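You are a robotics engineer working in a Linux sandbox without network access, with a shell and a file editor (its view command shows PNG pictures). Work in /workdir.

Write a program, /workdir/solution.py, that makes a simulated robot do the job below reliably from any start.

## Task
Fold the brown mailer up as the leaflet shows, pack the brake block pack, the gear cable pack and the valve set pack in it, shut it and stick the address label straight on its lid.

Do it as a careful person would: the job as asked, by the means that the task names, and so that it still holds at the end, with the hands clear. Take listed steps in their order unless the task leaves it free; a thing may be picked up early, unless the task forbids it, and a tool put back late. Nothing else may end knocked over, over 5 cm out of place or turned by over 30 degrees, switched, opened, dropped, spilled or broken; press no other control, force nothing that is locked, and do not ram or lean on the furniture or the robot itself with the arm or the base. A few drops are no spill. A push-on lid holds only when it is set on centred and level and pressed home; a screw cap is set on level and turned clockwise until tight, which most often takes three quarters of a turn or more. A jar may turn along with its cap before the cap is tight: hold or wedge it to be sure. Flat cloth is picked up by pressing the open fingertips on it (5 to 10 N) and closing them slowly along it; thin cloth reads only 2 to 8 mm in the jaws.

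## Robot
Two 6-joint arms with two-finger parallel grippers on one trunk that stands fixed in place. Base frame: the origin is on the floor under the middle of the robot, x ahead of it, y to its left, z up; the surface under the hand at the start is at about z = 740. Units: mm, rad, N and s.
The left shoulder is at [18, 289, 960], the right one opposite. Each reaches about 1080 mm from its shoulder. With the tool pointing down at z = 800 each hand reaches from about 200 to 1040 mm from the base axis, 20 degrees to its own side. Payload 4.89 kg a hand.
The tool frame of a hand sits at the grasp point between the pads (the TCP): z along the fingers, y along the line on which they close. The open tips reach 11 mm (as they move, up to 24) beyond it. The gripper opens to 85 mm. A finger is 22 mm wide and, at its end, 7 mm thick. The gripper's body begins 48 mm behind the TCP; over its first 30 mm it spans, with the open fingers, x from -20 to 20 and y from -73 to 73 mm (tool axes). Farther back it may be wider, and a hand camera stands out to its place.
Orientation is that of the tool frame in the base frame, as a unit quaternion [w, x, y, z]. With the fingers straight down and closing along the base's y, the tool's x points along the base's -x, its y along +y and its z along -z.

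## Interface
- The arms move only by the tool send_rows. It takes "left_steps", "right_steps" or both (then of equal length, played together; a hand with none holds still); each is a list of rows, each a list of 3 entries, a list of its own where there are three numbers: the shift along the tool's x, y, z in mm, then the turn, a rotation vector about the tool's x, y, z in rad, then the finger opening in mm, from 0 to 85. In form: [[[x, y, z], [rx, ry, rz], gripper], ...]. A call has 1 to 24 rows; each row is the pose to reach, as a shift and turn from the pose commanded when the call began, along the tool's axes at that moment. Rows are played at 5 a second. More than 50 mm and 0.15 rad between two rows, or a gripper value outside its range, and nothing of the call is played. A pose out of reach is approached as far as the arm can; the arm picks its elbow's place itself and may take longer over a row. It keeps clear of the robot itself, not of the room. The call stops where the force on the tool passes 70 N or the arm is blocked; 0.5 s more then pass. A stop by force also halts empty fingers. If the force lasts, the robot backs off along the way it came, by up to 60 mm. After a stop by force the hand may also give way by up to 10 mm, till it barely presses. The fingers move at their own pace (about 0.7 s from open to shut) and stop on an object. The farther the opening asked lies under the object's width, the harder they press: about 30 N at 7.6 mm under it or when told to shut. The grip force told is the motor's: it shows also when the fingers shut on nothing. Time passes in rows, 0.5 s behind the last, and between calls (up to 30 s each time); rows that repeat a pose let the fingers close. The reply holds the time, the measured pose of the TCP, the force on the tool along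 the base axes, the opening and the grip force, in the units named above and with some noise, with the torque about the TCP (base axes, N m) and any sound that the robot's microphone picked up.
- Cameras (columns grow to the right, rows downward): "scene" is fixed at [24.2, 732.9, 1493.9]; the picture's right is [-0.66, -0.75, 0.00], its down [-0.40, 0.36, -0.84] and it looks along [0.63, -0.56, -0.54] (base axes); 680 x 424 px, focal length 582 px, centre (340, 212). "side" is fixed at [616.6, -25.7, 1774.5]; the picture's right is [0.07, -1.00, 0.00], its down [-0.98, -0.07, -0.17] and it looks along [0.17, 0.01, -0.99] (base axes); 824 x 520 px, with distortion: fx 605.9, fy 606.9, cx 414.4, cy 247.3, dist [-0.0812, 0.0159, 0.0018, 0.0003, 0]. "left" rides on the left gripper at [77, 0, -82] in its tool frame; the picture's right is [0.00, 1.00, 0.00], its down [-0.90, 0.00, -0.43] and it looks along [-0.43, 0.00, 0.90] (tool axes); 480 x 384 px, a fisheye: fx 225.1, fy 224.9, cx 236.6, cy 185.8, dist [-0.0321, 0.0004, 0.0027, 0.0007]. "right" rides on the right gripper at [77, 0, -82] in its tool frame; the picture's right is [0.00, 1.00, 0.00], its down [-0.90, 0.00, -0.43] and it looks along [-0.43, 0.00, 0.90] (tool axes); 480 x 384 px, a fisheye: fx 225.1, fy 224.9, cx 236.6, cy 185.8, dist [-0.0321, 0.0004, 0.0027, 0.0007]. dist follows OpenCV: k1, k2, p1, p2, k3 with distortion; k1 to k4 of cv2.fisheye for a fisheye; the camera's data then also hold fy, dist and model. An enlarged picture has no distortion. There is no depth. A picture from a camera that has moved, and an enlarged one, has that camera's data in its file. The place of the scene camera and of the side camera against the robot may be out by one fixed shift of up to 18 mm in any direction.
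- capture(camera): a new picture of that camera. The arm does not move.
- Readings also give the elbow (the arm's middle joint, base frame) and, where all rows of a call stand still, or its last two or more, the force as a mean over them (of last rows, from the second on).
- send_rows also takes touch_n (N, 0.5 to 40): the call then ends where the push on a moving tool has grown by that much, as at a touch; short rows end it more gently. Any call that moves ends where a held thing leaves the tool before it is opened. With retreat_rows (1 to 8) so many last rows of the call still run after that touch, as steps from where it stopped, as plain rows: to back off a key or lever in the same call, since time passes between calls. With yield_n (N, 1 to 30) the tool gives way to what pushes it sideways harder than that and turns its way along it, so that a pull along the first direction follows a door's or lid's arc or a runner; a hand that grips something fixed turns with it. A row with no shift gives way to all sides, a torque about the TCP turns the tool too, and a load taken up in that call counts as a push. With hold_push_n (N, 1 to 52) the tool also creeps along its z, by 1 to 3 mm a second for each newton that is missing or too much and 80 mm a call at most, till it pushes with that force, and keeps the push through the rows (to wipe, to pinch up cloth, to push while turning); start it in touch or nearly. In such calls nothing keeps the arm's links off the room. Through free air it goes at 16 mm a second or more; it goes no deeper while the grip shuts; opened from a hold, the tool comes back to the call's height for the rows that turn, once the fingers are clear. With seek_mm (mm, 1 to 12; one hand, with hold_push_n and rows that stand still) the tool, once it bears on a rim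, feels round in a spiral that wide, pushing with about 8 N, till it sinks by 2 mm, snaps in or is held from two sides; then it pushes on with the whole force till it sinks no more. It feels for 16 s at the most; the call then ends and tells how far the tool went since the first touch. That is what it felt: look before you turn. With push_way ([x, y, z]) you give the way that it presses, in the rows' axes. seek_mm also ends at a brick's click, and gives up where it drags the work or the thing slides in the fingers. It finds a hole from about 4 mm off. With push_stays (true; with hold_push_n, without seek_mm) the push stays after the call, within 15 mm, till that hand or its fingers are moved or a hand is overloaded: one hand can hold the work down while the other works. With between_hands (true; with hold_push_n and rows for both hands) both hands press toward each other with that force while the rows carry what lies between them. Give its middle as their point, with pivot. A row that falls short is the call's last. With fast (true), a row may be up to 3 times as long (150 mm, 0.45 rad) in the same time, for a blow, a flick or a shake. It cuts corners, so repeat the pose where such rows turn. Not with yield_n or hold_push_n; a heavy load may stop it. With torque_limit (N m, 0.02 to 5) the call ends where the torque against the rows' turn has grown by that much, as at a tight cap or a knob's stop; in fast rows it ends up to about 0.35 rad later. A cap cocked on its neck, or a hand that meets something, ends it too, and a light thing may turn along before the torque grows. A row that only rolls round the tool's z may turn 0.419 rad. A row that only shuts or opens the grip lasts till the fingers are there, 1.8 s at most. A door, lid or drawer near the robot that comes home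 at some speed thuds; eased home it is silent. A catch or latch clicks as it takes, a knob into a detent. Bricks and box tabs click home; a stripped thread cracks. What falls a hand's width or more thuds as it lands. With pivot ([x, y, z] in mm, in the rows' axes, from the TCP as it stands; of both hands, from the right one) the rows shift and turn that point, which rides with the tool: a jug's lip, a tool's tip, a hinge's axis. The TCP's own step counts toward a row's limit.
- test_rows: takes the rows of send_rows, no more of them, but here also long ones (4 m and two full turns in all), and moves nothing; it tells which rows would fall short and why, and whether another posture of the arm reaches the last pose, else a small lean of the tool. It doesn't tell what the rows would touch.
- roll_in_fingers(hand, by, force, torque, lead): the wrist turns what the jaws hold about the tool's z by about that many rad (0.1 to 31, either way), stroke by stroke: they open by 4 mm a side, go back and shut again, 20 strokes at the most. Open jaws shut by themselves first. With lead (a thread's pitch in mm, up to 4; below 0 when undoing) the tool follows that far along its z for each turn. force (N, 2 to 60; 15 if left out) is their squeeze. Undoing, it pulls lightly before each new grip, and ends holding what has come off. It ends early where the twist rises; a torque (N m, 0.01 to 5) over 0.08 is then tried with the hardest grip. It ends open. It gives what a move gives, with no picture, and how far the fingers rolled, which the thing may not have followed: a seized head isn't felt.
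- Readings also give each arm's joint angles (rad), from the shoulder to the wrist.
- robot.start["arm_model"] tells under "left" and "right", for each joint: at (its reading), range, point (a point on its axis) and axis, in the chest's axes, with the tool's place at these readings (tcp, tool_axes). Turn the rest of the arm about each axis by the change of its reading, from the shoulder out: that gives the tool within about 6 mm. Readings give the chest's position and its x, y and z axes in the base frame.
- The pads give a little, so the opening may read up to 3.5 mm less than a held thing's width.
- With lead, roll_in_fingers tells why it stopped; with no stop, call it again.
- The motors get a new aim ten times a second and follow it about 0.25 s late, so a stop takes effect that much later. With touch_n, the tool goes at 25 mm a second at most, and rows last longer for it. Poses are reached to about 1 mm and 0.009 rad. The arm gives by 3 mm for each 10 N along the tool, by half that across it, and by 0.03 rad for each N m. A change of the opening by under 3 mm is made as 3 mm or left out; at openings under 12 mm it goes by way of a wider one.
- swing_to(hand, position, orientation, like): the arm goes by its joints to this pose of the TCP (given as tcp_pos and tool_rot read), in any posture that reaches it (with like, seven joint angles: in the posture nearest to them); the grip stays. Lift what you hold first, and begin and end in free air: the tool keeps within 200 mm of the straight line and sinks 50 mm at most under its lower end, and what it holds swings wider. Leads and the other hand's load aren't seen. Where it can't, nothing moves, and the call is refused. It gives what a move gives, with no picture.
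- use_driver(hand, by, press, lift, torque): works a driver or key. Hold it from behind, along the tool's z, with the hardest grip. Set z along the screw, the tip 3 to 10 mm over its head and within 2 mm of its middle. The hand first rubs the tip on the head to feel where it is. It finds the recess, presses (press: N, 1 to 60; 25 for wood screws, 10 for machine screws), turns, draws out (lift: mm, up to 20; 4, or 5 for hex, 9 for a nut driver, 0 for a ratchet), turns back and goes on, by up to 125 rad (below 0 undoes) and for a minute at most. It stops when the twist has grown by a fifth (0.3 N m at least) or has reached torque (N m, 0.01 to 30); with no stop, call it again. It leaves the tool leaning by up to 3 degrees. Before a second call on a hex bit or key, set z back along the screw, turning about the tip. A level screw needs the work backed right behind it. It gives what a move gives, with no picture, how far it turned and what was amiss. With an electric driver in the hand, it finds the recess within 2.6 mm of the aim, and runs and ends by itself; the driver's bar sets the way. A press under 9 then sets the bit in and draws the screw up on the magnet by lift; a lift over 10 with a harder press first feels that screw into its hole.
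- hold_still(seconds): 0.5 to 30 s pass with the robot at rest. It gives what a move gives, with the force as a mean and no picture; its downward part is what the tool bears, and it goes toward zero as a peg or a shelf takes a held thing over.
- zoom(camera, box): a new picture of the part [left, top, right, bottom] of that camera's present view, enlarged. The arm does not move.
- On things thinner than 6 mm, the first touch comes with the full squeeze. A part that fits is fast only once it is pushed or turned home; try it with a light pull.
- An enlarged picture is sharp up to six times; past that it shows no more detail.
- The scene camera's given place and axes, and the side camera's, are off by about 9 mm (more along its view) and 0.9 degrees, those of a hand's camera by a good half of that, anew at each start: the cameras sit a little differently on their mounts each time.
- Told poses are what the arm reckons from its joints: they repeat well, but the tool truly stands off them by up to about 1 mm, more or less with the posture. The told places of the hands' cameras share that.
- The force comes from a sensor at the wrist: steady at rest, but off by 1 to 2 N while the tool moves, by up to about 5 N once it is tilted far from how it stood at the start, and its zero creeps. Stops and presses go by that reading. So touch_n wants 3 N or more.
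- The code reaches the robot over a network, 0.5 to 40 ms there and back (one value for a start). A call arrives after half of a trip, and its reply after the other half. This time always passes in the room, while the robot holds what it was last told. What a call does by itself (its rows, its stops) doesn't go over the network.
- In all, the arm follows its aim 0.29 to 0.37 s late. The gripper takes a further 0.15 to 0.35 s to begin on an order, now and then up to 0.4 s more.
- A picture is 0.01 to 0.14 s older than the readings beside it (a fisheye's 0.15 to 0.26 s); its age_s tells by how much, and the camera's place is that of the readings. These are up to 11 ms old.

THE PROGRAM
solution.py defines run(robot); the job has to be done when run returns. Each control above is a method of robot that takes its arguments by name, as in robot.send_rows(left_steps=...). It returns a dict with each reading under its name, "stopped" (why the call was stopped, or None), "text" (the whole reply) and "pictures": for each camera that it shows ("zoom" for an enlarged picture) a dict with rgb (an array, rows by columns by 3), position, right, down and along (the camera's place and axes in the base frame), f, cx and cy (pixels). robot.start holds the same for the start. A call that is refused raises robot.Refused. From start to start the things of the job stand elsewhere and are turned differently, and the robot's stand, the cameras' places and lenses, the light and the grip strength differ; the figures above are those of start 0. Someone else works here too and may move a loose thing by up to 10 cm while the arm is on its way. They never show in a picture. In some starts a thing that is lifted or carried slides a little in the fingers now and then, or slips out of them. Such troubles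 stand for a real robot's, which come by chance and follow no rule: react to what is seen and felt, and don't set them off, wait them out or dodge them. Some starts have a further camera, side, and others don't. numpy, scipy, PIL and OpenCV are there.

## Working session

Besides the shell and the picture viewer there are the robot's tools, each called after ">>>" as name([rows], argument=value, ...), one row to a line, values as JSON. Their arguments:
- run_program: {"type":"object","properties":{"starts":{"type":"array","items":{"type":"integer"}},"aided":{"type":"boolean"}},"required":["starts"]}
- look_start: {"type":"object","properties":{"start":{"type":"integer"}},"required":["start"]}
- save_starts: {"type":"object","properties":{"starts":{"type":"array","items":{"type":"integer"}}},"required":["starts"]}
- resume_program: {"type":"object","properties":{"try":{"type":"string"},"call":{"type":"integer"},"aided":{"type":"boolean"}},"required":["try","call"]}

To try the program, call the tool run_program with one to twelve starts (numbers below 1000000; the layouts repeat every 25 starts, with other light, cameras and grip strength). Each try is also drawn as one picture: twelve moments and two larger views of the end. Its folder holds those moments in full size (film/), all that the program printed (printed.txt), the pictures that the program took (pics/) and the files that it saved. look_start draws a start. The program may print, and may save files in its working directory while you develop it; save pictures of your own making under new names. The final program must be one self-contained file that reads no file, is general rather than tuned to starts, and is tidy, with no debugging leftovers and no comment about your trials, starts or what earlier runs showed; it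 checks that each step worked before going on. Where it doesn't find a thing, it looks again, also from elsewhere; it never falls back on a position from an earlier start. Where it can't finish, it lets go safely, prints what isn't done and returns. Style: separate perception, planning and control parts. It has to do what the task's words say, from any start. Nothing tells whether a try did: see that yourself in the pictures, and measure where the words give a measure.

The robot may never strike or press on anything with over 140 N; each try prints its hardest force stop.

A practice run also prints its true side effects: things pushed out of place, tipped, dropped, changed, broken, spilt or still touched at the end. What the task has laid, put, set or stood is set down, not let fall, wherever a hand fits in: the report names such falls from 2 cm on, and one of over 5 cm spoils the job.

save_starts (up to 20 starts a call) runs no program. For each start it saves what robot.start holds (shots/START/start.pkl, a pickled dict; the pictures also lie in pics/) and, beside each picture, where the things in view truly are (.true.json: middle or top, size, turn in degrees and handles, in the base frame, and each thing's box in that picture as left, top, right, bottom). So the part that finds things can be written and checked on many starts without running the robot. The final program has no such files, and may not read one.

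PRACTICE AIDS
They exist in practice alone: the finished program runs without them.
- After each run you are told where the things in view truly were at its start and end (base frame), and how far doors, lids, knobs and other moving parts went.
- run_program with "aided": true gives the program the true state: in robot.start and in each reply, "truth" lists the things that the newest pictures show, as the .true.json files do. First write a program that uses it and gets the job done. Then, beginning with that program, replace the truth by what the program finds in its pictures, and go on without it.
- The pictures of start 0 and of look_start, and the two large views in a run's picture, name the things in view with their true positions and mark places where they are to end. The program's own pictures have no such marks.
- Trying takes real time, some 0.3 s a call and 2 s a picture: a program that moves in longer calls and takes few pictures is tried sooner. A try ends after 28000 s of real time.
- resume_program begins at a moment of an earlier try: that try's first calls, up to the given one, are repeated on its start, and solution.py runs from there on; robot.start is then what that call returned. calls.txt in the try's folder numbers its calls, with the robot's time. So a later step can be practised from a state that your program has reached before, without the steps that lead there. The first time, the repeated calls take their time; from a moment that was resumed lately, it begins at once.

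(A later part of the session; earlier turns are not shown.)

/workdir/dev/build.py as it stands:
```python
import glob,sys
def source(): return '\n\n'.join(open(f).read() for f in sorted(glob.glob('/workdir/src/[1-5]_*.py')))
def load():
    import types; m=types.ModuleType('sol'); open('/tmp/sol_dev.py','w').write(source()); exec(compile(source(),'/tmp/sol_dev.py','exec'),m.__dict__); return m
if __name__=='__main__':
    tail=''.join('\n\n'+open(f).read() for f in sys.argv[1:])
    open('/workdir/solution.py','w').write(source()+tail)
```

```bash
cd /workdir; cat src/5_job.py
```

```text
# ======================================================================================
# The job: its steps, each checked and tried again if need be
# ======================================================================================

TRIES = 4
CRUISE_HEIGHT = 260


def both(name, angle):
    return {f'{side} {name}': angle for side in HANDS}


class Job:
    """Keeps what is known of the things, and does the steps of the job."""

    def __init__(self, robot):
        self.rig = Rig(robot)
        self.eyes = Eyes()
        self.room = None
        self.mailer, self.folds = None, {}
        self.station = None
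        self.packs = {}
        self.label = None
        self.carried = None

    def steps(self):
        return [('find the things', self.survey),
                ('bring the mailer to the edge of the table', self.bring_to_edge),
                ('fold the front wall', self.fold_front_wall),
                ('fold the back wall', self.fold_back_wall),
                ('fold the ears', self.fold_ears),
                ('fold the side walls', self.fold_side_walls),
                ('put the packs in', self.pack_all),
                ('fold the wings and the tuck', self.fold_lid),
                ('shut the lid', self.shut_lid),
                ('stick the label on', self.stick_label)]

    # ---- Looking

    def shots(self, cameras=HANDS):
        pictures = {camera: self.rig.picture(camera) for camera in cameras}
        return [self.eyes.shot(camera, picture, self.rig.balls()) for camera, picture in pictures.items()]

    def stance(self):
        """A frame near the mailer, square to the robot, in which the places to look from are given."""
        x, y = (720, 0) if self.mailer is None else self.mailer[:2, 3]
        return planar(np.clip(x, 620, 760), np.clip(y, -120, 120), -90, TABLE)

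    def home(self, hand):
        return path([self.stance() @ for_hand(hand, HOME)], opening=0)

    def go_home(self, hands=HANDS):
        """The hands rise, then go to the sides of the mailer. Neither may be under or round anything."""
        self.rig.move({hand: path([drawn_back(self.rig.aim[hand], 170)]) + self.home(hand) for hand in hands})

    def views(self, hands=HANDS):
        """Shots from one lookout after the other, for as long as they are asked for."""
        for lookout, hand in product(LOOKOUTS, hands):
            self.rig.move({hand: path([self.stance() @ for_hand(hand, lookout)])})
            shots = self.shots([hand])
            self.rig.move({hand: self.home(hand)})
            yield shots

    def find(self, what, detect, shots, hands=HANDS):
        """What detect finds in the shots, or else in further ones from elsewhere."""
        found = detect(shots)
        if found is None:
            self.go_home(hands)
            for more in self.views(hands):
                found = detect(more)
                if found is not None:
                    break
            else:
                raise Trouble(f'the {what} is not to be seen')
        return found

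    def look(self, guesses=(), hands=HANDS):
        """Measure the mailer's pose and folds. guesses are changes that its folds may have undergone."""
        loose = {name: 4 for name in PANELS if 'wall' in name or 'ear' in name or name in ('lid', 'tuck')
                 if abs(self.folds.get(name, 0)) > 10}
        loose.update({name: 15 for guess in guesses for name in guess})
        guesses = [{**self.folds, **guess} for guess in guesses] + [self.folds]
        self.mailer, self.folds = self.find(
            'mailer', lambda shots: self.eyes.mailer(shots, self.mailer, guesses, loose), self.shots(hands), hands)

    def survey(self):
        """Find all the things, calibrate the hands' cameras on the flat mailer and feel for the table's edge."""
        start = [self.eyes.shot(camera, self.rig.robot.start['pictures'][camera], self.rig.balls())
                 for camera in (*HANDS, 'scene')]
        for _ in range(TRIES):
            self.mailer = self.find('mailer', self.eyes.flat_mailer, start)
            self.go_home()
            start = self.shots()
            shots = start + [shot for more in self.views() for shot in more]
            mailer = self.eyes.calibrate(shots, self.find('mailer', self.eyes.flat_mailer, start))
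            if mailer is not None:
                break
        else:
            raise Trouble('the views of the mailer do not agree')
        self.mailer = mailer
        self.label = self.find('label', self.eyes.label_on_stand, shots)
        for pack in PACKS:
            self.packs[pack] = self.find(pack.name, lambda some: self.eyes.pack(some, pack), shots)
        left, right = (self.feel_edge(hand) for hand in HANDS)
        yaw = np.degrees(np.arctan2(*(right - left)[1::-1]))
        self.room = Room(planar(np.interp(0, [right[1], left[1]], [right[0], left[0]]), 0, yaw, TABLE))
        self.rig.table_front = min(left[0], right[0])

    def feel_edge(self, hand):
        """A point on the table's front edge, beside the mailer."""
        points = solid_points(mailer_solids(self.mailer, {}))
        front = points[points[:, 0] < points[:, 0].min() + 110, 1]
        y = max(front.max() + 45, 150) if hand == 'left' else min(front.min() - 45, -150)

        def probe(x, z):
            return tool((x, y, TABLE + z), attitude(0, 0, 180))

        for x in points[:, 0].min() - np.array([60, 130, 200]):
            x = min(x, 620)
            self.rig.move({hand: path([probe(x, 130), probe(x, 30)])})
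            if not self.rig.feel(hand, probe(x, -12)) and self.rig.feel(hand, probe(x + 260, -12)):
                edge = self.rig.measured(hand)[0, 3] + 11
                self.rig.move({hand: path([probe(edge - 40, -12), probe(edge - 40, 130)]) + self.home(hand)})
                return np.array([edge, y])
            self.rig.move({hand: path([raised(self.rig.aim[hand], 130)])})
        raise Trouble('the edge of the table is not to be felt')

    # ---- Moving the mailer and shoving packs

    def bring_to_edge(self):
        route, blocking = self.room.plan(self.mailer, self.packs, self.label)
        self.station = route[-1]
        for _ in range(TRIES):
            if not blocking:
                break
            sweep = self.room.sweep(route)
            for pack in sorted(blocking, key=lambda pack: -self.room.along(self.packs[pack])):
                self.shove(pack, lambda spot: not self.room.in_the_way(
                    route, sweep, solid_points([(spot, pack.slab)]), 28))
            self.go_home()
            self.look()
            route, blocking = self.room.plan(self.mailer, self.packs, self.label, [self.room.along(self.station)])
        for goal in route[1:-1]:
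            self.drag(goal, lambda: self.room.length(self.mailer, goal) < 25)
        self.seat()

    def seated(self):
        """Whether both sides of the mailer are as far over the edge as at its station."""
        sides = np.array([(-142, -55, 0), (142, -55, 0)])
        along, depth, _ = np.abs(apply(inverse(self.station) @ self.mailer, sides) - sides).max(axis=0)
        return along < 12 and depth < 6 if self.room.depth(self.station[:3, 3]) < 54 else max(along, depth) < 18

    def seat(self):
        """Bring the mailer to its station, if it is not there."""
        if self.folds.get('front wall', 0) < 60:
            self.drag(self.station, self.seated)
            return
        for _ in range(TRIES):
            if self.seated():
                return
            self.slide()
        raise Trouble('the mailer does not stay where it is put')

    def drag(self, goal, arrived):
        """Drag the flat mailer with two fingertips."""
        for _ in range(4 * TRIES):
            if arrived():
                return
            tracks = self.room.stroke(self.mailer, goal, self.folds)
            poses = {hand: [fingertip(point, DOWN, attitude(10, 180, 180)) for point in track]
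                     for hand, track in tracks.items()}
            self.rig.move({hand: path([raised(poses[hand][0], z) for z in (110, 30)]) for hand in HANDS})
            self.rig.move({hand: path([raised(poses[hand][0], 2)], 10) for hand in HANDS})
            self.rig.move({hand: path([raised(poses[hand][0], -4)], 3, wait=0.4)
                           + path([raised(frame, -4) for frame in poses[hand]], wait=0.4)
                           + path([raised(poses[hand][-1], 15)], 10) for hand in HANDS})
            self.mailer = self.room.leg(self.mailer, goal, [min(1, 110 / self.room.length(self.mailer, goal))])[0]
            self.go_home()
            self.look([{'base': 0}] if self.folds.get('base') else [])
        raise Trouble('the mailer does not follow the fingers')

    def slide(self):
        """Slide the mailer to its station by its front wall."""
        here, there = self.mailer @ FRONT_PINCH, self.station @ FRONT_PINCH
        self.rig.move({'right': path([raised(here, 130), raised(here, 35)], opening=44)})
        if not self.rig.feel('right', here):
            self.rig.grip('right', 0)
            if self.rig.width('right') > 1:
                self.rig.move({'right': path([there], 15, wait=0.4)})
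                self.mailer = self.station
            self.rig.grip('right', 44)
        self.go_home()
        self.look()

    def cruise(self, hand, target, opening):
        """Go to a pose from above, passing over the open lid."""
        here = self.rig.aim[hand]
        if np.linalg.norm((target - here)[:2, 3]) > 30:
            height = CRUISE_HEIGHT if self.folds.get('back wall', 0) > 10 > self.folds.get('lid', 0) else 130
            self.rig.move({hand: path([drawn_back(here, height)])
                           + path([drawn_back(target, height), target], opening=opening)})
        else:
            self.rig.move({hand: path([target], opening=opening)})

    def free_for_hand(self, frame, opening):
        """Whether the right hand reaches the pose, and can come down to it clear of the mailer."""
        points = solid_points(mailer_solids(self.mailer, self.folds))[::3]
        points = points[points[:, 2] > TABLE + 12]
        way = [frame, *(drawn_back(raised(frame, 70), height) for height in span(100, CRUISE_HEIGHT, 40))]
        return (all(hand_gap(place, opening, points) > 8 for place in way)
                and all(self.rig.reaches('right', place) for place in (way[0], way[1], way[-1])))

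    def sight(self, pack):
        """Look for a pack from where the right hand is. Tells whether it lies where it was thought to."""
        before, shots = self.packs[pack], self.shots(['right'])
        found = self.eyes.pack(shots, pack, around(before))
        self.packs[pack] = found if found is not None else self.find(
            pack.name, lambda some: self.eyes.pack(some, pack), shots)
        return found is not None and min(self.room.length(before, end) for end in grips(pack, found)) < 25

    def shove(self, pack, suits):
        """Drag a pack with the fingertips until it lies at a place that suits."""
        for _ in range(2 * TRIES):
            start = self.packs[pack]
            if suits(start):
                return
            press = next((frame for frame in shoving_poses(pack, start) if self.free_for_hand(frame, 0)), None)
            if press is None:
                raise Trouble(f'the {pack.name} is out of reach')
            self.cruise('right', raised(press, 70), 0)
            if not self.sight(pack):
                continue
            flat = [solid for solid in mailer_solids(self.mailer, self.folds) if solid[0][2, 2] > 0.99]
            start, press = self.packs[pack], shift(*(self.packs[pack] - start)[:3, 3]) @ press
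            spot = self.room.parking(pack, self.packs, flat, suits)
            way = (spot - start)[:3, 3]
            way *= min(1 + 12 / np.linalg.norm(way), 70 / np.linalg.norm(way))
            self.rig.move({'right': path([raised(press, 20)])})
            idle = self.rig.lift_force('right')
            if self.rig.feel('right', raised(press, -5)):
                self.rig.bear_down('right', 9, idle)
                end = shift(*way * OVERDRAG) @ self.rig.aim['right']
                self.rig.move({'right': path([end], 10, wait=0.4)})
                self.packs[pack] = shift(*way) @ start
            self.rig.move({'right': path([raised(self.rig.aim['right'], 75)], 20)})
            self.sight(pack)
        raise Trouble(f'the {pack.name} does not follow the fingers')

    # ---- Folding

    def play(self, hand, waypoints, side='right'):
        """Run a path that is given in the mailer's frame, mirrored if it is for the left side."""
        waypoints = [point._replace(pose=for_hand(side, point.pose)) for point in waypoints]
        self.rig.move({hand: placed(self.mailer, waypoints)})

    def confirm(self, hand):
        """Look once more, with this hand's camera, just before the mailer is worked on."""
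        before = self.mailer
        self.look([{'base': 0}] if self.folds.get('base') else [], [hand])
        distance, angle = apart(before, self.mailer)
        if distance > 10 or angle > 4:
            raise Trouble('the mailer has moved')

    def hold(self, hold, side='right'):
        """Press the mailer on the table with the hand from the other side."""
        hand, spot = OTHER[side], self.mailer @ for_hand(side, hold.pose)
        self.rig.move({hand: path([raised(spot, 130), raised(spot, 70)], opening=hold.opening)})
        idle = self.rig.lift_force(hand)
        if not self.rig.feel(hand, raised(spot, -6)) or self.rig.measured(hand)[2, 3] > spot[2, 3] + 8:
            raise Trouble('the mailer is not under the fingers')
        self.rig.bear_down(hand, hold.force, idle)

    def back_off(self):
        """Take both hands off whatever they are at, and out of the way."""
        pinching = [hand for hand in HANDS if self.rig.opening[hand] == 0 and self.rig.width(hand) > 1]
        for hand in pinching:
            self.rig.grip(hand, self.rig.width(hand) + 25)
        self.rig.move({hand: path([self.rig.aim[hand] @ shift(z=-70)], 15) for hand in HANDS
                       if self.rig.aim[hand][2, 3] < TABLE + 200 or hand in pinching} or {'left': self.home('left')})
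        self.go_home()

    def work(self, action, outcomes, wanted):
        """Do an action on the mailer until the wanted folds are seen to lie in their ranges.

        outcomes are the changes of its folds that the action may bring, the intended one first.
        """
        for _ in range(TRIES):
            self.seat()
            try:
                action()
                self.go_home()
            except Trouble as trouble:
                print(f'Starting a step over: {trouble}')
                self.back_off()
            self.look(outcomes)
            amiss = [name for name, (low, high) in wanted.items() if not low <= self.folds.get(name, 0) <= high]
            if not amiss:
                return
        raise Trouble(f'the {amiss[0]} stands at {self.folds.get(amiss[0], 0):.0f} degrees')

    def held(self, hold, plan, side='right'):
        """An action: one hand holds the mailer down while the other runs the path that plan gives."""
        def action():
            self.hold(hold, side)
            self.confirm(side)
            self.play(side, plan(), side)
        return action

    def fold_front_wall(self):
        self.work(self.held(BACK_WALL_HOLD, plan_back_crease),
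                  [{'base': 28, 'back wall': 28}, {'base': 0, 'back wall': 28}], {'back wall': (18, 50)})
        self.work(self.held(FLAT_HOLD, plan_front_wall),
                  [{'base': 0, 'front wall': 87, **both('front ear', -24)}, {'base': 0, 'front wall': 45}, {'base': 0}],
                  {'front wall': (74, 100)})

    def fold_back_wall(self):
        def press_over():
            self.held(SIDE_HOLD, lambda: plan_back_wall(self.folds['back wall']))()
            self.play('left', plan_lid_recline())
            self.hold(SIDE_HOLD)
            self.play('right', plan_back_release())

        self.work(self.held(BASE_HOLD, lambda: plan_back_lift(self.folds['back wall'])),
                  [{'back wall': 41}], {'back wall': (34, 70)})
        self.work(press_over, [{'back wall': 90, 'lid': -21, **both('back ear', -29)}, {'back wall': 90, 'lid': 0},
                               {'back wall': 65}], {'back wall': (76, 100), 'lid': (-35, -8)})

    def fold_ears(self):
        for side in ('right', 'left'):
            back, front = f'{side} back ear', f'{side} front ear'
            self.work(self.held(INSIDE_HOLD, plan_ears, side),
                      [{back: 82, front: 82, 'back wall': 83, 'front wall': 82}, {back: 82}, {front: 82}],
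                      {back: (60, 110), front: (60, 110)})

    def fold_side_walls(self):
        for side in ('right', 'left'):
            outer, top, inner = (f'{side} {name}' for name in ('outer wall', 'wall top', 'inner wall'))

            def crease():
                splayed = min(self.folds['front wall'], self.folds['back wall']) < 86
                return (plan_uprighting() if splayed and side == 'right' else []) + plan_side_crease()

            def fold_over():
                self.rig.heard = ''
                self.held(FIRM_INSIDE_HOLD, lambda: plan_side_wall(self.folds[outer]), side)()
                for _ in range(2):
                    self.play(side, plan_side_latch(), side)
                    if 'click' in self.rig.heard:
                        break

            self.work(self.held(FIRM_INSIDE_HOLD, crease, side),
                      [{outer: 30, 'front wall': 87, 'back wall': 87}], {outer: (22, 60)})
            self.work(fold_over, [{outer: 90, top: 86, inner: 93, f'{side} front ear': 90, f'{side} back ear': 90},
                                  {outer: 48, top: 45, inner: 60}, {outer: 48}],
                      {outer: (82, 98), top: (70, 105), inner: (75, 110)})

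    # ---- Packing

    def grip_for(self, pack, frame):
        """The pack's pose as seen from an end from which the hand can take it, or None."""
        return next((end for end in grips(pack, frame)
                     if self.free_for_hand(end @ pack_grip(pack), pack.width + 18)), None)

    def pick(self, pack):
        """Take a pack from the table. Gives the pose at which it lay."""
        for _ in range(2 * TRIES):
            self.shove(pack, lambda spot: self.grip_for(pack, spot) is not None)
            self.cruise('right', raised(self.grip_for(pack, self.packs[pack]) @ pack_grip(pack), 60), pack.width + 18)
            end = self.grip_for(pack, self.packs[pack]) if self.sight(pack) else None
            if end is None:
                continue
            grip = end @ pack_grip(pack)
            self.rig.move({'right': path([raised(grip, 25)], 20)})
            if not self.rig.feel('right', grip):
                self.rig.grip('right', pack.width - 8)
                if self.holds(pack):
                    self.carried = pack
                    return end
                self.rig.grip('right', pack.width + 18)
            self.rig.move({'right': path([raised(grip, 60)], 20)})
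        raise Trouble(f'the {pack.name} is not to be gripped')

    def holds(self, pack):
        return self.rig.squeeze('right') > 5 and abs(self.rig.width('right') - pack.width) < 5

    def put_in(self, pack):
        start = inverse(self.mailer) @ self.pick(pack)
        self.play('right', path([frame @ pack_grip(pack) for frame in plan_carry(pack, start)], 30))
        if self.holds(pack):
            self.confirm('left')
            above, inside = (frame @ pack_grip(pack) for frame in (above_slot(pack), pack_in_box(pack)))
            self.play('right', path([above, blend(above, inside, 0.7)], 12))
            self.rig.feel('right', self.mailer @ inside)
            self.rig.grip('right', pack.width + 5)
            self.carried = None
            self.play('right', path([above], 15) + path([tool((0, -10, 130), attitude(0, 0, -90))]))
        self.carried = None

    def is_in(self, pack):
        frame = self.eyes.pack(self.shots(['right']), pack, around(self.mailer, 90), CARD)
        if frame is None:
            return False
        x, y, _ = np.abs(solid_points([(inverse(self.mailer) @ frame, pack.slab)])).max(axis=0)
        return x < 88 and y < 58

    def pack_all(self):
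        highest = raised(tuck_pinch(0, 0), 50)
        self.station = max(self.room.packing_stations(self.packs, self.label),
                           key=lambda station: self.rig.reaches('right', station @ highest))
        for pack in PACKS:
            for _ in range(TRIES):
                self.seat()
                self.put_in(pack)
                done = self.is_in(pack)
                self.go_home()
                if done:
                    del self.packs[pack]
                    break
                self.look()
                self.packs[pack] = self.find(pack.name, lambda some: self.eyes.pack(some, pack), self.shots())
            else:
                raise Trouble(f'the {pack.name} is not in the box')
        self.look()

    # ---- Shutting

    def fold_lid(self):
        def upright():
            self.play('right', path([raised(WALL_PINCH, 90), raised(WALL_PINCH, 30)], opening=40))
            self.confirm('left')
            self.play('right', path([WALL_PINCH], 10) + path([WALL_PINCH], opening=0, wait=FINGER_TIME))
            self.play('left', plan_lid_uprighting(self.folds['lid']) + plan_lid_release())
            self.play('right', path([WALL_PINCH], opening=40, wait=FINGER_TIME) + path([raised(WALL_PINCH, 70)]))

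        def wing(side):
            def action():
                self.play(OTHER[side], plan_lid_pinch(self.folds['lid']), side)
                self.confirm(side)
                self.play(side, plan_wing(), side)
                self.play(OTHER[side], plan_lid_release(), side)
            return action

        self.work(upright, [{'lid': 0}], {'lid': (-10, 12)})
        for side in ('right', 'left'):
            name = f'{side} wing'
            self.work(wing(side), [{name: 91}, {name: 50}], {name: (80, 110)})
        self.work(self.held(RIM_HOLD, lambda: plan_tuck(self.folds['lid'])),
                  [{'lid': 20, 'tuck': 46}, {'tuck': 46}], {'lid': (8, 45), 'tuck': (32, 90)})

    def shut_lid(self):
        self.work(self.held(RIM_HOLD, lambda: plan_shutting(self.folds['lid'], self.folds['tuck'])),
                  [{'lid': 91, 'tuck': 90}, {'lid': 70, 'tuck': 90}, {'lid': 48, 'tuck': 70}], {'lid': (86, 96)})

    # ---- Labelling

    def take_label(self):
        for _ in range(2 * TRIES):
            before = self.label
            self.cruise('left', over_thing(before, 170), 30)
            self.label = self.find('label', self.eyes.label_on_stand, self.shots(['left']), ['left'])
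            if apart(before, self.label)[0] > 25:
                continue
            self.rig.move({'left': placed(self.label, plan_label_nip())})
            self.rig.move({'left': placed(self.label, plan_label_peel())})
            return
        raise Trouble('the label is not to be gripped')

    def stick_label(self):
        self.take_label()
        spot = self.mailer @ LABEL_SPOT
        self.rig.move({'left': path([raised(spot @ laying(LABEL_DROOP), 50)], 30)})
        self.confirm('right')
        spot = self.mailer @ LABEL_SPOT
        self.rig.move({'left': placed(spot, path([raised(laying(LABEL_DROOP), 10)], 15)
                                      + path(map(laying, span(LABEL_DROOP, 8, 3)), 4))})
        self.rig.move({'right': placed(spot, path([shift(x=40) @ thumb(25, 60), thumb(25, 8)])
                                       + path([thumb(25, -2)], 4, wait=0.6))})
        self.rig.move({'left': placed(spot, path([raised(laying(8), 3)], opening=20, wait=FINGER_TIME)
                                      + path([shift(y=-40, z=3) @ laying(8)], 6)
                                      + path([shift(-150, -60, 80) @ laying(8)]))})
        self.rig.move({'right': placed(spot, plan_dabs())})
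        self.go_home()
        self.look([{'lid': 91}])
        label = self.eyes.label_near(self.shots(), self.mailer @ LABEL_SPOT, ON_TABLE)
        if label is None or abs(yaw_of(inverse(self.mailer) @ label)) > 8:
            raise Trouble('the label is not seen to lie straight on the lid')

    def let_go(self):
        """End safely: set down what is carried, and take the hands clear."""
        if self.carried is not None and self.holds(self.carried):
            here = self.rig.aim['right']
            self.rig.feel('right', raised(here, TABLE + 24 - here[2, 3]))
            self.rig.grip('right', self.carried.width + 8)
        self.back_off()


def run(robot):
    job = Job(robot)
    steps = job.steps()
    for index, (_, step) in enumerate(steps):
        try:
            step()
        except (Trouble, robot.Refused) as trouble:
            print(f'Stopped: {trouble}. Not done: {", ".join(name for name, _ in steps[index:])}.')
            try:
                job.let_go()
            except (Trouble, robot.Refused) as more:
                print(f'The hands could not be taken clear: {more}.')
            return
    print('The mailer is folded, packed, shut and labelled.')
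```

```bash
cd /workdir; cat dev/dry.py; cat dev/model.py | head -120; cat dev/t6.py; ls dev shots/0 shots/0/pics
```

```text
"""Kinematic dry run with scripted eyes: reach, hand-hand, hand-thing clearances."""
import sys,json,time,pickle,inspect; sys.path.insert(0,'/workdir/dev')
import build,numpy as np,model; S=build.load()
from scipy.spatial import cKDTree
from scipy.spatial.transform import Rotation as Rot
L=json.load(open('/workdir/dev/layouts.json'))
class Robot:
    class Refused(Exception): pass
    def __init__(s,i):
        s.start=pickle.load(open(f'/workdir/shots/{i}/start.pkl','rb')); s.r=dict(s.start); s.r['text']='heard: click'
        s.arm={h:S.Arm(s.start,h) for h in S.HANDS}; s.q={h:np.array(s.start[h+'_joint angles'])[S.Arm.MOVING] for h in S.HANDS}
        s.T={h:S.Rig(s).measured(h) for h in S.HANDS}; s.w={h:85 for h in S.HANDS}; s.log=[]; s.calls=0; s.rows=0
    def hold_still(s,seconds): s.calls+=1; return s.r
    def send_rows(s,**k):
        s.calls+=1; T0=dict(s.T); n=len(k.get('left_steps') or k['right_steps']); s.rows+=n+2.5; assert n<=24
        tag='/'.join([f.function for f in inspect.stack(0)[3:] if f.filename.startswith('/tmp/sol') and f.function not in('run','play','action','<lambda>','work')][:2])
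        for j in range(n):
            sp={}
            for h in S.HANDS:
                sp[h]=0
                if h+'_steps' in k:
                    p,r,w=k[h+'_steps'][j]; T=T0[h]@S.pose(p,Rot.from_rotvec(r).as_matrix()); d,a=S.apart(s.T[h],T); assert d<=50 and a<=8.59,(d,a,tag)
                    s.T[h],s.w[h],sp[h]=T,w,d; q=s.arm[h].solve(T,s.q[h]); assert q is not None,tag; s.q[h]=q
            s.log.append([tag,dict(s.T),dict(s.w),sp,s.job.mailer,dict(s.job.folds),None,{p:f for p,f in s.job.packs.items() if p is not s.job.carried},dict(s.q)])
        s.r=dict(s.r)
        for h in S.HANDS:
            x,y,z,w=Rot.from_matrix(s.T[h][:3,:3]).as_quat(); s.r[h+'_tool_rot']=[w,x,y,z]; s.r[h+'_tcp_pos']=s.T[h][:3,3]
            s.r[h+'_joint angles']=np.insert(s.q[h],2,0); s.r[h+'_grip_width']=s.w[h]
        return s.r
def dry(i,full=True):
    l=L[str(i)]; e=min((590,640,690),key=lambda v:abs(v-l['edge'][1])); P=lambda v,z=740:S.planar(v[0],v[1],v[3],z)
    rb=Robot(i); job=rb.job=S.Job(rb); g=job.rig; lab=P(l['address label'],800); npic=[0]
    def who(): return [f.function for f in inspect.stack(0)[2:4]][0]
    def feel(h,T,force=4):
        w=who(); p=S.apply(T,(0,0,24))
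        if w=='feel_edge':
            a=g.aim[h]
            if p[0]-a[0,3]>50: g.move({h:S.path([S.shift(x=e-11-a[0,3])@a],8)}); return True
            if p[0]>e-11: return True
        hit=w in('hold','shove'); g.move({h:S.path([S.raised(T,5*hit)],8)}); return hit
    ck=g.check
    def check(rows):
        try: ck(rows)
        except S.Trouble as x:
            h='left' if 'left' in str(x) else 'right'; q=g.joints(h)
            for n,(T,w) in enumerate(rows[h]):
                q2=g.arms[h].solve(T,q)
                if q2 is None: break
                q=q2
            print('   ',x,[f.function for f in inspect.stack(0)[2:6]],n,len(rows[h]),S.apply(S.inverse(job.mailer)@T,(0,0,24)).round(),T[:3,3].round(),np.round(q,2).tolist()); raise
    g.check=check
    g.feel=feel; g.bear_down=lambda *a:None; job.holds=lambda p:True; job.is_in=lambda p:True
    g.width=lambda h:3 if who()=='slide' else g.opening[h]
    def shots(c=S.HANDS): npic[0]+=len(c); return []
    job.shots=shots; E=job.eyes; E.shot=lambda *a:None
    E.flat_mailer=lambda s:P(l['brown mailer']); E.calibrate=lambda s,m:m; E.label_on_stand=lambda s,a=None:lab; E.label_near=lambda s,f,*a:f
    E.pack=lambda s,p,*a:job.packs.get(p,P(l[p.name]))
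    def mailer(s,near,G,loose):
        for r in rb.log:
            if r[6] is None and len(G)>1: r[6]=G[0]
        return near,G[0]
    E.mailer=mailer; t=time.time(); out=''
    for n,f in job.steps():
        try: f()
        except S.Trouble as x: out=f'FAILED {n}: {x}'; break
    sh=sum(r[0].startswith('shove') for r in rb.log)
    print(i,out,'calls',rb.calls,'time',round(rb.rows*.2),'pics',npic[0],'shove rows',sh,'y',job.station[1,3].round() if job.station is not None else '',round(time.time()-t))
    W={}
    def note(k,v,lim):
        if v<lim: W[k]=min(W.get(k,99),round(float(v)))
    arms=[model.Arm(rb.start,h) for h in S.HANDS]
    for n,(tag,T,w,sp,M,A,B,packs,q) in enumerate(rb.log):
        if max(sp.values())<.5 or M is None: continue
        if np.linalg.norm(T['left'][:3,3]-T['right'][:3,3])<380 and n%2: note(tag+':arms',model.arms_gap(arms,[q[h] for h in S.HANDS],[w[h] for h in S.HANDS]),10)
        for h in S.HANDS:
            if sp[h]<.5: continue
            C,N=model.cloud(w[h]); C=S.apply(T[h],C[::3]); N=N[::3]
            if C[:,2].min()>965: continue
            def gap(solids,K=C):
                o=99
                for F,sl in solids:
                    Q=S.apply(S.inverse(F),K); dz=np.abs(Q[:,2]-sl.thickness/2)-sl.thickness/2
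                    k=(dz<15)&(Q[:,:2]>sl.corners.min(0)-15).all(1)&(Q[:,:2]<sl.corners.max(0)+15).all(1)
                    if k.any(): o=min(o,np.hypot(np.maximum(sl.distance(Q[k]),0),np.maximum(dz[k],0)).min())
                return o
            k=(C[:,0]>e)&(N!='pad')&(N!='finger')
            if k.any(): note(f'{tag}:{h[0]}:table',C[k,2].min()-740,8)
            if 'label' not in tag: note(f'{tag}:{h[0]}:stand',gap([(lab@S.STAND_FOOT[0],S.STAND_FOOT[1]),(lab@S.shift(y=12,z=-60),S.block(50,100,60))]),12)
            near=sorted(packs,key=lambda p:S.apart(packs[p],T[h])[0])[1 if tag.split('/')[0] in('pick','shove','feel','grip') or 'pick' in tag or 'shove' in tag else 0:]
            note(f'{tag}:{h[0]}:pack',gap([(packs[p],p.slab) for p in near]),6)
            if sp[h]>21 and 'drag' not in tag and (full or any(x in tag for x in('put_in','pick','shove','label','slide','feel_edge'))):
                v=max(gap(S.mailer_solids(M,F)) for F in(A,B or A))
                if v<4: note(f'{tag}:{h[0]}:mailer@{np.round(S.apply(S.inverse(M)@T[h],(0,0,24))).astype(int).tolist() if full else ""}',v,4)
    if W: print('   ',W)
if __name__=='__main__':
    for a in sys.argv[1:]: dry(int(a.rstrip('f')),a.endswith('f'))
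"""Offline geometry: blank, hands, arms; clearances and drawing."""
from base import *
from kin import *
import cv2
from scipy.spatial import cKDTree, ConvexHull
def mir(P): return [(-x,y) for x,y in P][::-1]
PAN={}
def add(n,par,pt,ax,poly): PAN[n]=(par,pt,ax,np.array(poly,float))
add('base',None,None,None,[(-93.4,-54),(93.4,-54),(93.4,54),(-93.4,54)])
add('front wall','base',(0,-54),(-1,0,0),[(-91,-113),(91,-113),(91,-54),(-91,-54)])
add('back wall','base',(0,54),(1,0,0),[(-91,54),(91,54),(91,112.8),(-91,112.8)])
add('lid','back wall',(0,112.8),(1,0,0),[(-83,112.8),(83,112.8),(83,218),(-83,218)])
add('tuck flap','lid',(0,217.5),(1,0,0),[(-77.8,217.5),(77.8,217.5),(77.8,250),(72,264),(58,270.3),(-58,270.3),(-72,264),(-77.8,250)])
for n,s in(('right',1),('left',-1)):
    f=(lambda P:P) if s>0 else mir
    ax=(0,-s,0)
    EAR=[(90,57.5),(140,57.5),(140,95.5),(116,109),(90,111.5)]
    add(n+' back ear','back wall',(90*s,0),ax,f(EAR))
    add(n+' front ear','front wall',(90*s,0),ax,f([(x,-y) for x,y in EAR][::-1]))
    add(n+' outer wall','base',(93.4*s,0),ax,f([(93.4,-55.5),(152.3,-55.5),(152.3,55.5),(93.4,55.5)]))
    add(n+' wall top',n+' outer wall',(152.3*s,0),ax,f([(152.3,-51.5),(159.1,-51.5),(159.1,51.5),(152.3,51.5)]))
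    add(n+' inner wall',n+' wall top',(159.1*s,0),ax,f([(159.1,-51.5),(216.8,-48.3),(216.8,48.3),(159.1,51.5)]))
    add(n+' lid wing','lid',(82.2*s,0),ax,f([(82.2,115),(97,118.5),(109,127),(120,140),(132.3,161),(132.3,194),(82.2,211)]))
def frames(A):
    F={'base':np.eye(4)}
    for n,(par,pt,ax,_) in PAN.items():
        if par: F[n]=F[par]@turn(ax,A.get(n,0),(pt[0],pt[1],1.5))
    return F
def prism(poly,z0,z1): return np.vstack([np.c_[poly,np.full(len(poly),z)] for z in(z0,z1)])
def box(x,y,z): return np.array([[a,b,c] for a in x for b in y for c in z],float)
def cyl(a,b,r,n=14):
    a=np.array(a,float);b=np.array(b,float);R=axes(b-a,[0.31,0.53,0.79]);t=np.linspace(0,2*np.pi,n,endpoint=False)
    c=r*np.c_[np.cos(t),np.sin(t),0*t]@R.T; return np.vstack([a+c,b+c])
def ex(poly,hx): return np.array([[x,y,z] for y,z in poly for x in(-hx,hx)],float)
def hand_parts(w):
    L=tip_len(w); h=w/2; P=[]
    ky=np.interp(w,[0,40,85],[57,62,66]); kz=np.interp(w,[0,40,85],[-64,-75,-90])
    for s in(1,-1):
        m=np.array([1,s,1])
        P.append(('pad',box((-11,11),(h,h+7),(L-37.5,L))*m))
        P.append(('finger',ex([(h+6,L-6.5),(h+11,L-6.5),(h+13,L-12),(h+13,L-42),(h+6,L-42)],7.5)*m))
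        P.append(('knuckle',ex([(h,L-37.5),(h+13,L-37.5),(h+32,L-44),(h+33,L-52),(h,L-52)],14)*m))
        P.append(('knuckle',ex([(h+20,L-48),(h+33,L-48),(ky+7,kz+2),(ky+2,kz-8),(ky-8,kz-4)],14)*m))
        P.append(('knuckle',ex([(h+1,L-45),(h+14,L-45),(20,-85),(6,-80)],19)*m))
        P.append(('knuckle',ex([(ky,kz+6),(ky,kz-7),(30,-92),(30,-78)],6)*m))
    P.append(('palm',ex([(-15,-48),(15,-48),(30,-60),(43,-85),(38,-102),(-38,-102),(-43,-85),(-30,-60)],20)))
    P.append(('body',cyl((0,0,-102),(0,0,-200),39)))
    P.append(('box',box((-54,-30),(-18,18),(-125,-84))))
    P.append(('cam',ex([(0,0)],0)[:0].tolist() or np.array([[x,y,z] for x,z in((68,-96),(90,-85),(101,-108),(78,-120)) for y in(-20,20)],float)))
    P.append(('cam',cyl((38,0,-126),(75,0,-110),7,6)))
    return P
def sample(V,d):
    h=ConvexHull(V); out=[]
    for t in h.simplices:
        a,b,c=V[t]; n=int(max(np.linalg.norm(a-b),np.linalg.norm(a-c),np.linalg.norm(b-c))/d)+1
        i,j=np.mgrid[0:n+1,0:n+1]; k=i+j<=n; out.append(a+np.outer(i[k]/n,b-a)+np.outer(j[k]/n,c-a))
    P=np.vstack(out); _,u=np.unique(np.round(P/(d*.7)),axis=0,return_index=True)
    return np.vstack([P[u],V])
_c={}
def cloud(w):
    w=round(w/2)*2
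    if w not in _c:
        P=[(n,sample(V,{'pad':2,'finger':2.5,'body':7}.get(n,4))) for n,V in hand_parts(w)]
        _c[w]=(np.vstack([p for _,p in P]),np.concatenate([[n]*len(p) for n,p in P]))
    return _c[w]
def arm_segs(arm,q):
    p=arm.points(q); c=arm.chain(q); T=arm.fk(q); a=c[2][:3,:3]@arm.ax[2]
    s=np.sign((p[4]-p[3])@a); a=a*s
    u=unit(p[5]-p[4])
    return [(p[1],p[2]+a*130,60),(p[2]+a*150,p[2]-a*25,62),(p[2],p[3],46),(p[3]-a*35,p[4]+a*10,46),
            (p[4]-u*25,p[5]+u*10,46),(p[5]-T[:3,2]*25,apply(T,(0,0,-200)),46)]
def table_gap(arm,q,edge=580):
    S=segpts(arm_segs(arm,q)); return float((np.hypot(np.maximum(edge-S[:,0],0),np.maximum(S[:,2]-740,0))-S[:,3]).min())
def pdist(P,poly):
    """signed distance of points to a 3 mm prism"""
    a=poly; b=np.roll(poly,-1,0); e=b-a; Q=P[:,None,:2]-a
    t=np.clip((Q*e).sum(2)/(e*e).sum(1),0,1); d=np.linalg.norm(Q-t[...,None]*e,axis=2).min(1)
    ins=(e[:,0]*Q[...,1]-e[:,1]*Q[...,0]>=0).all(1); d=np.where(ins,-d,d); dz=np.abs(P[:,2]-1.5)-1.5
    return np.where((d<0)&(dz<0),np.maximum(d,dz),np.hypot(np.maximum(d,0),np.maximum(dz,0)))
def clear(T,w,A,lim=6,skip=()):
    """hand pose in the mailer frame against the panels and the table"""
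    P,N=cloud(w); P=apply(T,P); out={}
    for n,Fm in frames(A).items():
        Q=apply(inv(Fm),P); poly=PAN[n][3]
        k=(np.abs(Q[:,2]-1.5)<lim+1.5)&(Q[:,:2]>poly.min(0)-lim).all(1)&(Q[:,:2]<poly.max(0)+lim).all(1)
        if k.any():
            d=pdist(Q[k],poly)
            for part in set(N[k][d<lim]):
                if (part,n) not in skip: out[str(part)+'/'+n]=round(float(d[N[k]==part].min()),1)
    for part in set(N[P[:,2]<lim]):
        if part not in('pad','finger'): out[str(part)+'/table']=round(float(P[N==part,2].min()),1)
    return out
def hands_gap(Ta,wa,Tb,wb):
    return float(cKDTree(apply(Ta,cloud(wa)[0])).query(apply(Tb,cloud(wb)[0][::2]))[0].min())
def segpts(S):
    return np.vstack([np.c_[np.linspace(a,b,12),np.full(12,r)] for a,b,r in S])
def arms_gap(arms,qs,ws):
    S=[segpts(arm_segs(a,q)) for a,q in zip(arms,qs)]; Ts=[a.fk(q) for a,q in zip(arms,qs)]
    d=(np.linalg.norm(S[0][:,None,:3]-S[1][None,:,:3],axis=2)-S[0][:,3:]-S[1][:,3]).min()
    for i in(0,1): d=min(d,(cKDTree(apply(Ts[i],cloud(ws[i])[0][::3])).query(S[1-i][:,:3])[0]-S[1-i][:,3]).min())
    return float(min(d,hands_gap(Ts[0],ws[0],Ts[1],ws[1])))
def solve(arm,T,q=None):
    q=arm.at if q is None else q; A=arm.fk(q); d,a=gap(A,T); ok=True
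    for t in np.linspace(0,1,int(max(d/80,a/.3))+2)[1:]: q,ok=arm.ik(blend(A,T,t),q)
    return q,ok
def draw(A,hands=(),az=20,el=30,scale=1.3,size=(520,440),ctr=(0,20,80),extra=()):
    obj=[(apply(Fm,prism(PAN[n][3],0,3)),(110,160,205)) for n,Fm in frames(A).items()]
    for i,(T,w) in enumerate(hands): obj+=[(apply(T,V),((190,130,110),(110,120,200))[i%2]) for n,V in hand_parts(w)]
    obj+=list(extra)
    f=np.array([-np.sin(rad(az))*np.cos(rad(el)),np.cos(rad(az))*np.cos(rad(el)),-np.sin(rad(el))]); r=unit(np.cross(f,[0,0,1])); d=np.cross(f,r)
    W,Hh=size; im=np.full((Hh,W,3),255,np.uint8); zb=np.full((Hh,W),1e9); yy,xx=np.mgrid[0:Hh,0:W]
    for V,col in obj:
        Q=(V-ctr)@np.c_[r,d,f]*scale+[W/2,Hh/2,0]; h=ConvexHull(Q)
        for t,e in zip(h.simplices,h.equations):
            if e[2]>-1e-3: continue
            m=np.zeros((Hh,W),np.uint8); cv2.fillConvexPoly(m,np.round(Q[t,:2]).astype(np.int32),1); k=np.nonzero(m)
            z=-(e[3]+e[0]*k[1]+e[1]*k[0])/e[2]; z=np.clip(z,Q[t,2].min(),Q[t,2].max()); u=z<zb[k]; k=(k[0][u],k[1][u]); zb[k]=z[u]
            im[k]=np.array(col)*(0.55+0.45*abs(e[:3]@unit([.35,.6,.7])))
    return im
def sheet(ims,name,cols=3):
import sys,json,time,pickle; sys.path.insert(0,'/workdir/dev')
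import build,numpy as np,cv2; S=build.load()
L=json.load(open('/workdir/dev/layouts.json'))
class R: pass
def err(T,v,sym=360): return 'NONE' if T is None else f'{T[0,3]-v[0]:.0f},{T[1,3]-v[1]:.0f},{(S.yaw_of(T)-v[3]+sym/2)%sym-sym/2:.0f}'
ims=[]
for i in map(int,sys.argv[1:]):
    r=R(); r.start=pickle.load(open(f'/workdir/shots/{i}/start.pkl','rb')); g=S.Rig(r); e=S.Eyes(); l=L[str(i)]; t=time.time()
    sh=[e.shot(c,r.start['pictures'][c],g.balls()) for c in('left','right','scene')]
    print(i,err(e.flat_mailer(sh),l['brown mailer']),'| lab',err(e.label_on_stand(sh[:2]),l['address label']),'|',*[err(e.pack(sh[:2],p),l[p.name],180) for p in S.PACKS],round(time.time()-t,1))
    for s in sh[:2]:
        v=S.card_look(s).vote; im=np.clip(s.rgb[...,::-1]*190,0,255); im[v==0]=im[v==0]*.6+(70,0,0); im[v>0]=im[v>0]*.6+(0,90,0); ims.append(im.astype(np.uint8))
cv2.imwrite('/workdir/pics/t.png',np.vstack([np.hstack(ims[k:k+3]) for k in(0,3)]))
dev:
__pycache__
base.py
build.py
dry.py
guard.pkl
handview.py
kin.py
layouts.json
layouts.py
model.py
mont.py
outline.py
st.py
t1.py
t2.py
t3.py
t4.py
t5.py
t6.py
topview.py
xp.py

shots/0:
pics
start.pkl

shots/0/pics:
000_left.json
000_left.png
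000_left.true.json
000_right.json
000_right.png
000_right.true.json
000_scene.json
000_scene.png
000_scene.true.json
000_side.json
000_side.png
000_side.true.json
```

```bash
cd /workdir; cat dev/base.py | head -150; python3 -c "
import json
d=json.load(open('shots/0/pics/000_scene.true.json'))
print(json.dumps(d)[:2500])"
```

```text
import numpy as np, json, re
from scipy.spatial.transform import Rotation as Rot
np.set_printoptions(precision=1, suppress=True, linewidth=200)
rad=np.radians
def unit(v):
    v=np.asarray(v,float); return v/np.linalg.norm(v)
def pose(p,R=None):
    T=np.eye(4); T[:3,3]=p
    if R is not None: T[:3,:3]=R
    return T
def rot(axis,deg): return Rot.from_rotvec(unit(axis)*rad(deg)).as_matrix()
def turn(axis,deg,point=(0,0,0)):
    R=rot(axis,deg); point=np.asarray(point,float)
    return pose(point-R@point,R)
def shift(x=0,y=0,z=0): return pose((x,y,z))
def inv(T): return pose(-T[:3,:3].T@T[:3,3],T[:3,:3].T)
def apply(T,p): return np.asarray(p,float)@T[:3,:3].T+T[:3,3]
def axes(z,x):
    z=unit(z); x=np.asarray(x,float); x=unit(x-z*(x@z))
    return np.column_stack([x,np.cross(z,x),z])
def gap(A,B):
    return np.linalg.norm(A[:3,3]-B[:3,3]), Rot.from_matrix(A[:3,:3].T@B[:3,:3]).magnitude()
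def blend(A,B,t):
    r=Rot.from_matrix(A[:3,:3].T@B[:3,:3]).as_rotvec()
    return pose(A[:3,3]+t*(B[:3,3]-A[:3,3]),A[:3,:3]@Rot.from_rotvec(r*t).as_matrix())
def tip_len(w):
    return float(np.interp(w,[0,20,40,60,85],[24,23.6,21.8,18.5,11]))
H=('left','right')
def remarks(r): return [l for l in r['text'].split('\n') if not l.startswith(('left_','right_','chest','time','stops so')) and 'allow' not in l]
class Rig:
    def __init__(s,robot):
        s.robot=robot; s.r=robot.start; s.truth={}
        s.note(s.r)
        s.cmd={h:s.meas(h) for h in H}
        s.grip={h:(0 if s.r[h+'_grip_width']<2 else min(85,s.r[h+'_grip_width'])) for h in H}
    def note(s,r):
        if 'left_tcp_pos' in r: s.r=r
        t=r.get('truth')
        if t:
            if isinstance(t,dict): t=t.get('things',t)
            for x in t: s.truth[x['name']]=x
        return r
    def meas(s,h):
        q=s.r[h+'_tool_rot']
        return pose(s.r[h+'_tcp_pos'],Rot.from_quat([q[1],q[2],q[3],q[0]]).as_matrix())
    def force(s,h): return np.array(s.r[h+'_contact_force'])
    def sync(s,h): s.cmd[h]=s.meas(h)
    def move(s,left=None,right=None,mm=40,ang=0.13,verbose=False,carrying=False,**o):
        """left/right: lists of poses or (pose,grip); waypoints are paired."""
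        P={h:w for h,w in(('left',left),('right',right)) if w is not None}
        for h in P:
            if not isinstance(P[h],list): P[h]=[P[h]]
        n=max(len(w) for w in P.values())
        rows={h:[] for h in P}; cur={h:(s.cmd[h],s.grip[h]) for h in P}
        for i in range(n):
            nx={}
            for h,w in P.items():
                x=w[min(i,len(w)-1)]
                nx[h]=(cur[h][0] if x[0] is None else x[0],x[1]) if isinstance(x,tuple) else (x,cur[h][1])
            k=max(1,*[int(np.ceil(max(gap(cur[h][0],nx[h][0])[0]/mm,gap(cur[h][0],nx[h][0])[1]/ang)-1e-6)) for h in P])
            for h in P:
                for j in range(1,k+1):
                    rows[h].append((blend(cur[h][0],nx[h][0],j/k),cur[h][1]+(nx[h][1]-cur[h][1])*j/k))
            cur=nx
        N=len(next(iter(rows.values()))); a=0; want=dict(s.cmd); lost=0
        while a<N:
            kw={}
            for h in rows:
                I=inv(s.cmd[h]); L=[]
                for T,g in rows[h][a:a+24]:
                    D=I@T; L.append([D[:3,3].tolist(),Rot.from_matrix(D[:3,:3]).as_rotvec().tolist(),float(g)])
                kw[h+'_steps']=L
            r=s.note(s.robot.send_rows(**kw,**o))
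            if verbose: print(r['text'])
            elif not r['stopped'] and remarks(r): print('   ',remarks(r))
            if r['stopped']:
                if 'as much as was asked' not in r['stopped']: print('   STOP:',r['stopped'][:70])
                for h in H: s.sync(h)
                if 'limit' in r['stopped'] or 'block' in r['stopped']: raise SystemExit
                m=re.search(r'in row (\d+)',r['stopped']); a+=int(m.group(1))-1 if m else 0
                for h in rows: s.grip[h]=rows[h][min(a,N-1)][1]
                if 'left the tool' in r['stopped'] and not carrying and lost<6:
                    lost+=1
                    for h in H: rows.setdefault(h,[(want[h],s.grip[h])]*N)
                    continue
                return r
            for h in rows:
                s.cmd[h],s.grip[h]=rows[h][a:a+24][-1]
            a+=24
            for h in rows:
                d,an=gap(s.cmd[h],s.meas(h))
                if (d>6 or an>0.05) and np.linalg.norm(s.force(h))<5 or 'out of reach' in r['text'] or 'clear' in r['text']:
                    print('   off',h,round(d,1),round(an,3),remarks(r))
                    if d>25 or an>0.15: raise SystemExit
                    s.sync(h)
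        return r
    def angles(s):
        return {n.replace('brown mailer ',''):t['now'] for n,t in s.truth.items() if 'now' in t}
    def zoom_at(s,cam,p,half):
        c=s.robot.start['pictures'][cam] if cam in s.robot.start.get('pictures',{}) else s.cams[cam]
        d=np.asarray(p,float)-c['position']; z=d@c['along']
        u=c['cx']+c['f']*(d@c['right'])/z; v=c['cy']+c['f']*(d@c['down'])/z; h=c['f']*half/z
        Hh,W=c['rgb'].shape[:2]
        return s.note(s.robot.zoom(camera=cam,box=[max(0,int(u-h*1.5)),max(0,int(v-h)),min(W,int(u+h*1.5)),min(Hh,int(v+h))]))
{"time_s": 0.0, "things": [{"name": "brown mailer", "centre": [746.0, -34.0, 741.0], "size": [186.0, 108.0, 3.0], "yaw": -92.0, "tilt": 0, "foot_top_z": [740.0, 743.0], "box": [339, 218, 434, 272]}, {"name": "brake block pack", "centre": [907.0, -231.0, 749.0], "size": [78.0, 42.0, 18.0], "yaw": -174.0, "tilt": 0, "foot_top_z": [740.0, 758.0], "box": [379, 176, 411, 195]}, {"name": "brown mailer inside", "top": [750.0, -35.0, 743.0], "size": [142.0, 81.0], "yaw": -92.0}, {"name": "gear cable pack", "centre": [697.0, -347.0, 748.0], "size": [75.0, 52.0, 16.0], "yaw": 96.0, "tilt": 0, "foot_top_z": [740.0, 756.0], "box": [474, 189, 509, 213]}, {"name": "valve set pack", "centre": [807.0, -354.0, 748.0], "size": [60.0, 36.0, 17.0], "yaw": -116.0, "tilt": 0, "foot_top_z": [740.0, 757.0], "box": [444, 176, 472, 191]}, {"name": "address label", "centre": [879.0, 333.0, 800.0], "size": [50.0, 76.0, 0.0], "yaw": -57.0, "tilt": 0, "foot_top_z": [800.0, 801.0], "box": [182, 251, 230, 273]}, {"name": "brown mailer left front ear", "centre": [668.0, 82.0, 741.0], "handles": [[672.0, 100.0, 741.0]], "moves": "turns", "axis": [1.0, -0.03, 0.0], "pivot": [665.0, 58.0, 741.0], "now": -0.0, "shut_open": [90.0, 0.0], "box":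 [357, 272, 392, 292]}, {"name": "brown mailer front wall", "centre": [663.0, -32.0, 741.0], "moves": "turns", "axis": [0.03, 1.0, 0.0], "pivot": [692.0, -33.0, 741.0], "now": 0.0, "shut_open": [90.0, 0.0], "box": [373, 239, 453, 286]}, {"name": "brown mailer left outer wall", "centre": [750.0, 89.0, 741.0], "moves": "turns", "axis": [1.0, -0.03, 0.0], "pivot": [749.0, 59.0, 741.0], "now": -0.0, "shut_open": [90.0, 0.0], "box": [316, 248, 372, 285]}, {"name": "brown mailer left wall top", "centre": [751.0, 121.0, 741.0], "moves": "turns", "axis": [1.0, -0.03, 0.0], "pivot": [751.0, 118.0, 741.0], "now": 0.0, "shut_open": [90.0, 0.0], "box": [316, 259, 349, 285]}, {"name": "brown mailer left inner wall", "centre": [752.0, 154.0, 741.0], "handles": [[753.0, 175.0, 741.0]], "moves": "turns", "axis": [1.0, -0.03, 0.0], "pivot": [751.0, 125.0, 741.0], "now": 0.0, "shut_open": [90.0, 0.0], "box": [294, 260, 346, 296]}, {"name": "brown mailer left back ear", "centre": [832.0, 77.0, 741.0], "handles": [[828.0, 95.0, 741.0]], "moves": "turns", "axis": [1.0, -0.03, 0.0], "pivot": [833.0, 53.0, 741.0], "now": 0.0, "shut_open": [90.0, 0.0], "box": [310, 236, 338, 255]}, {"name": "brown mailer right front ear", "centre": [660.0, -145.0, 741.0], "handles": [[663.0, -16
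```

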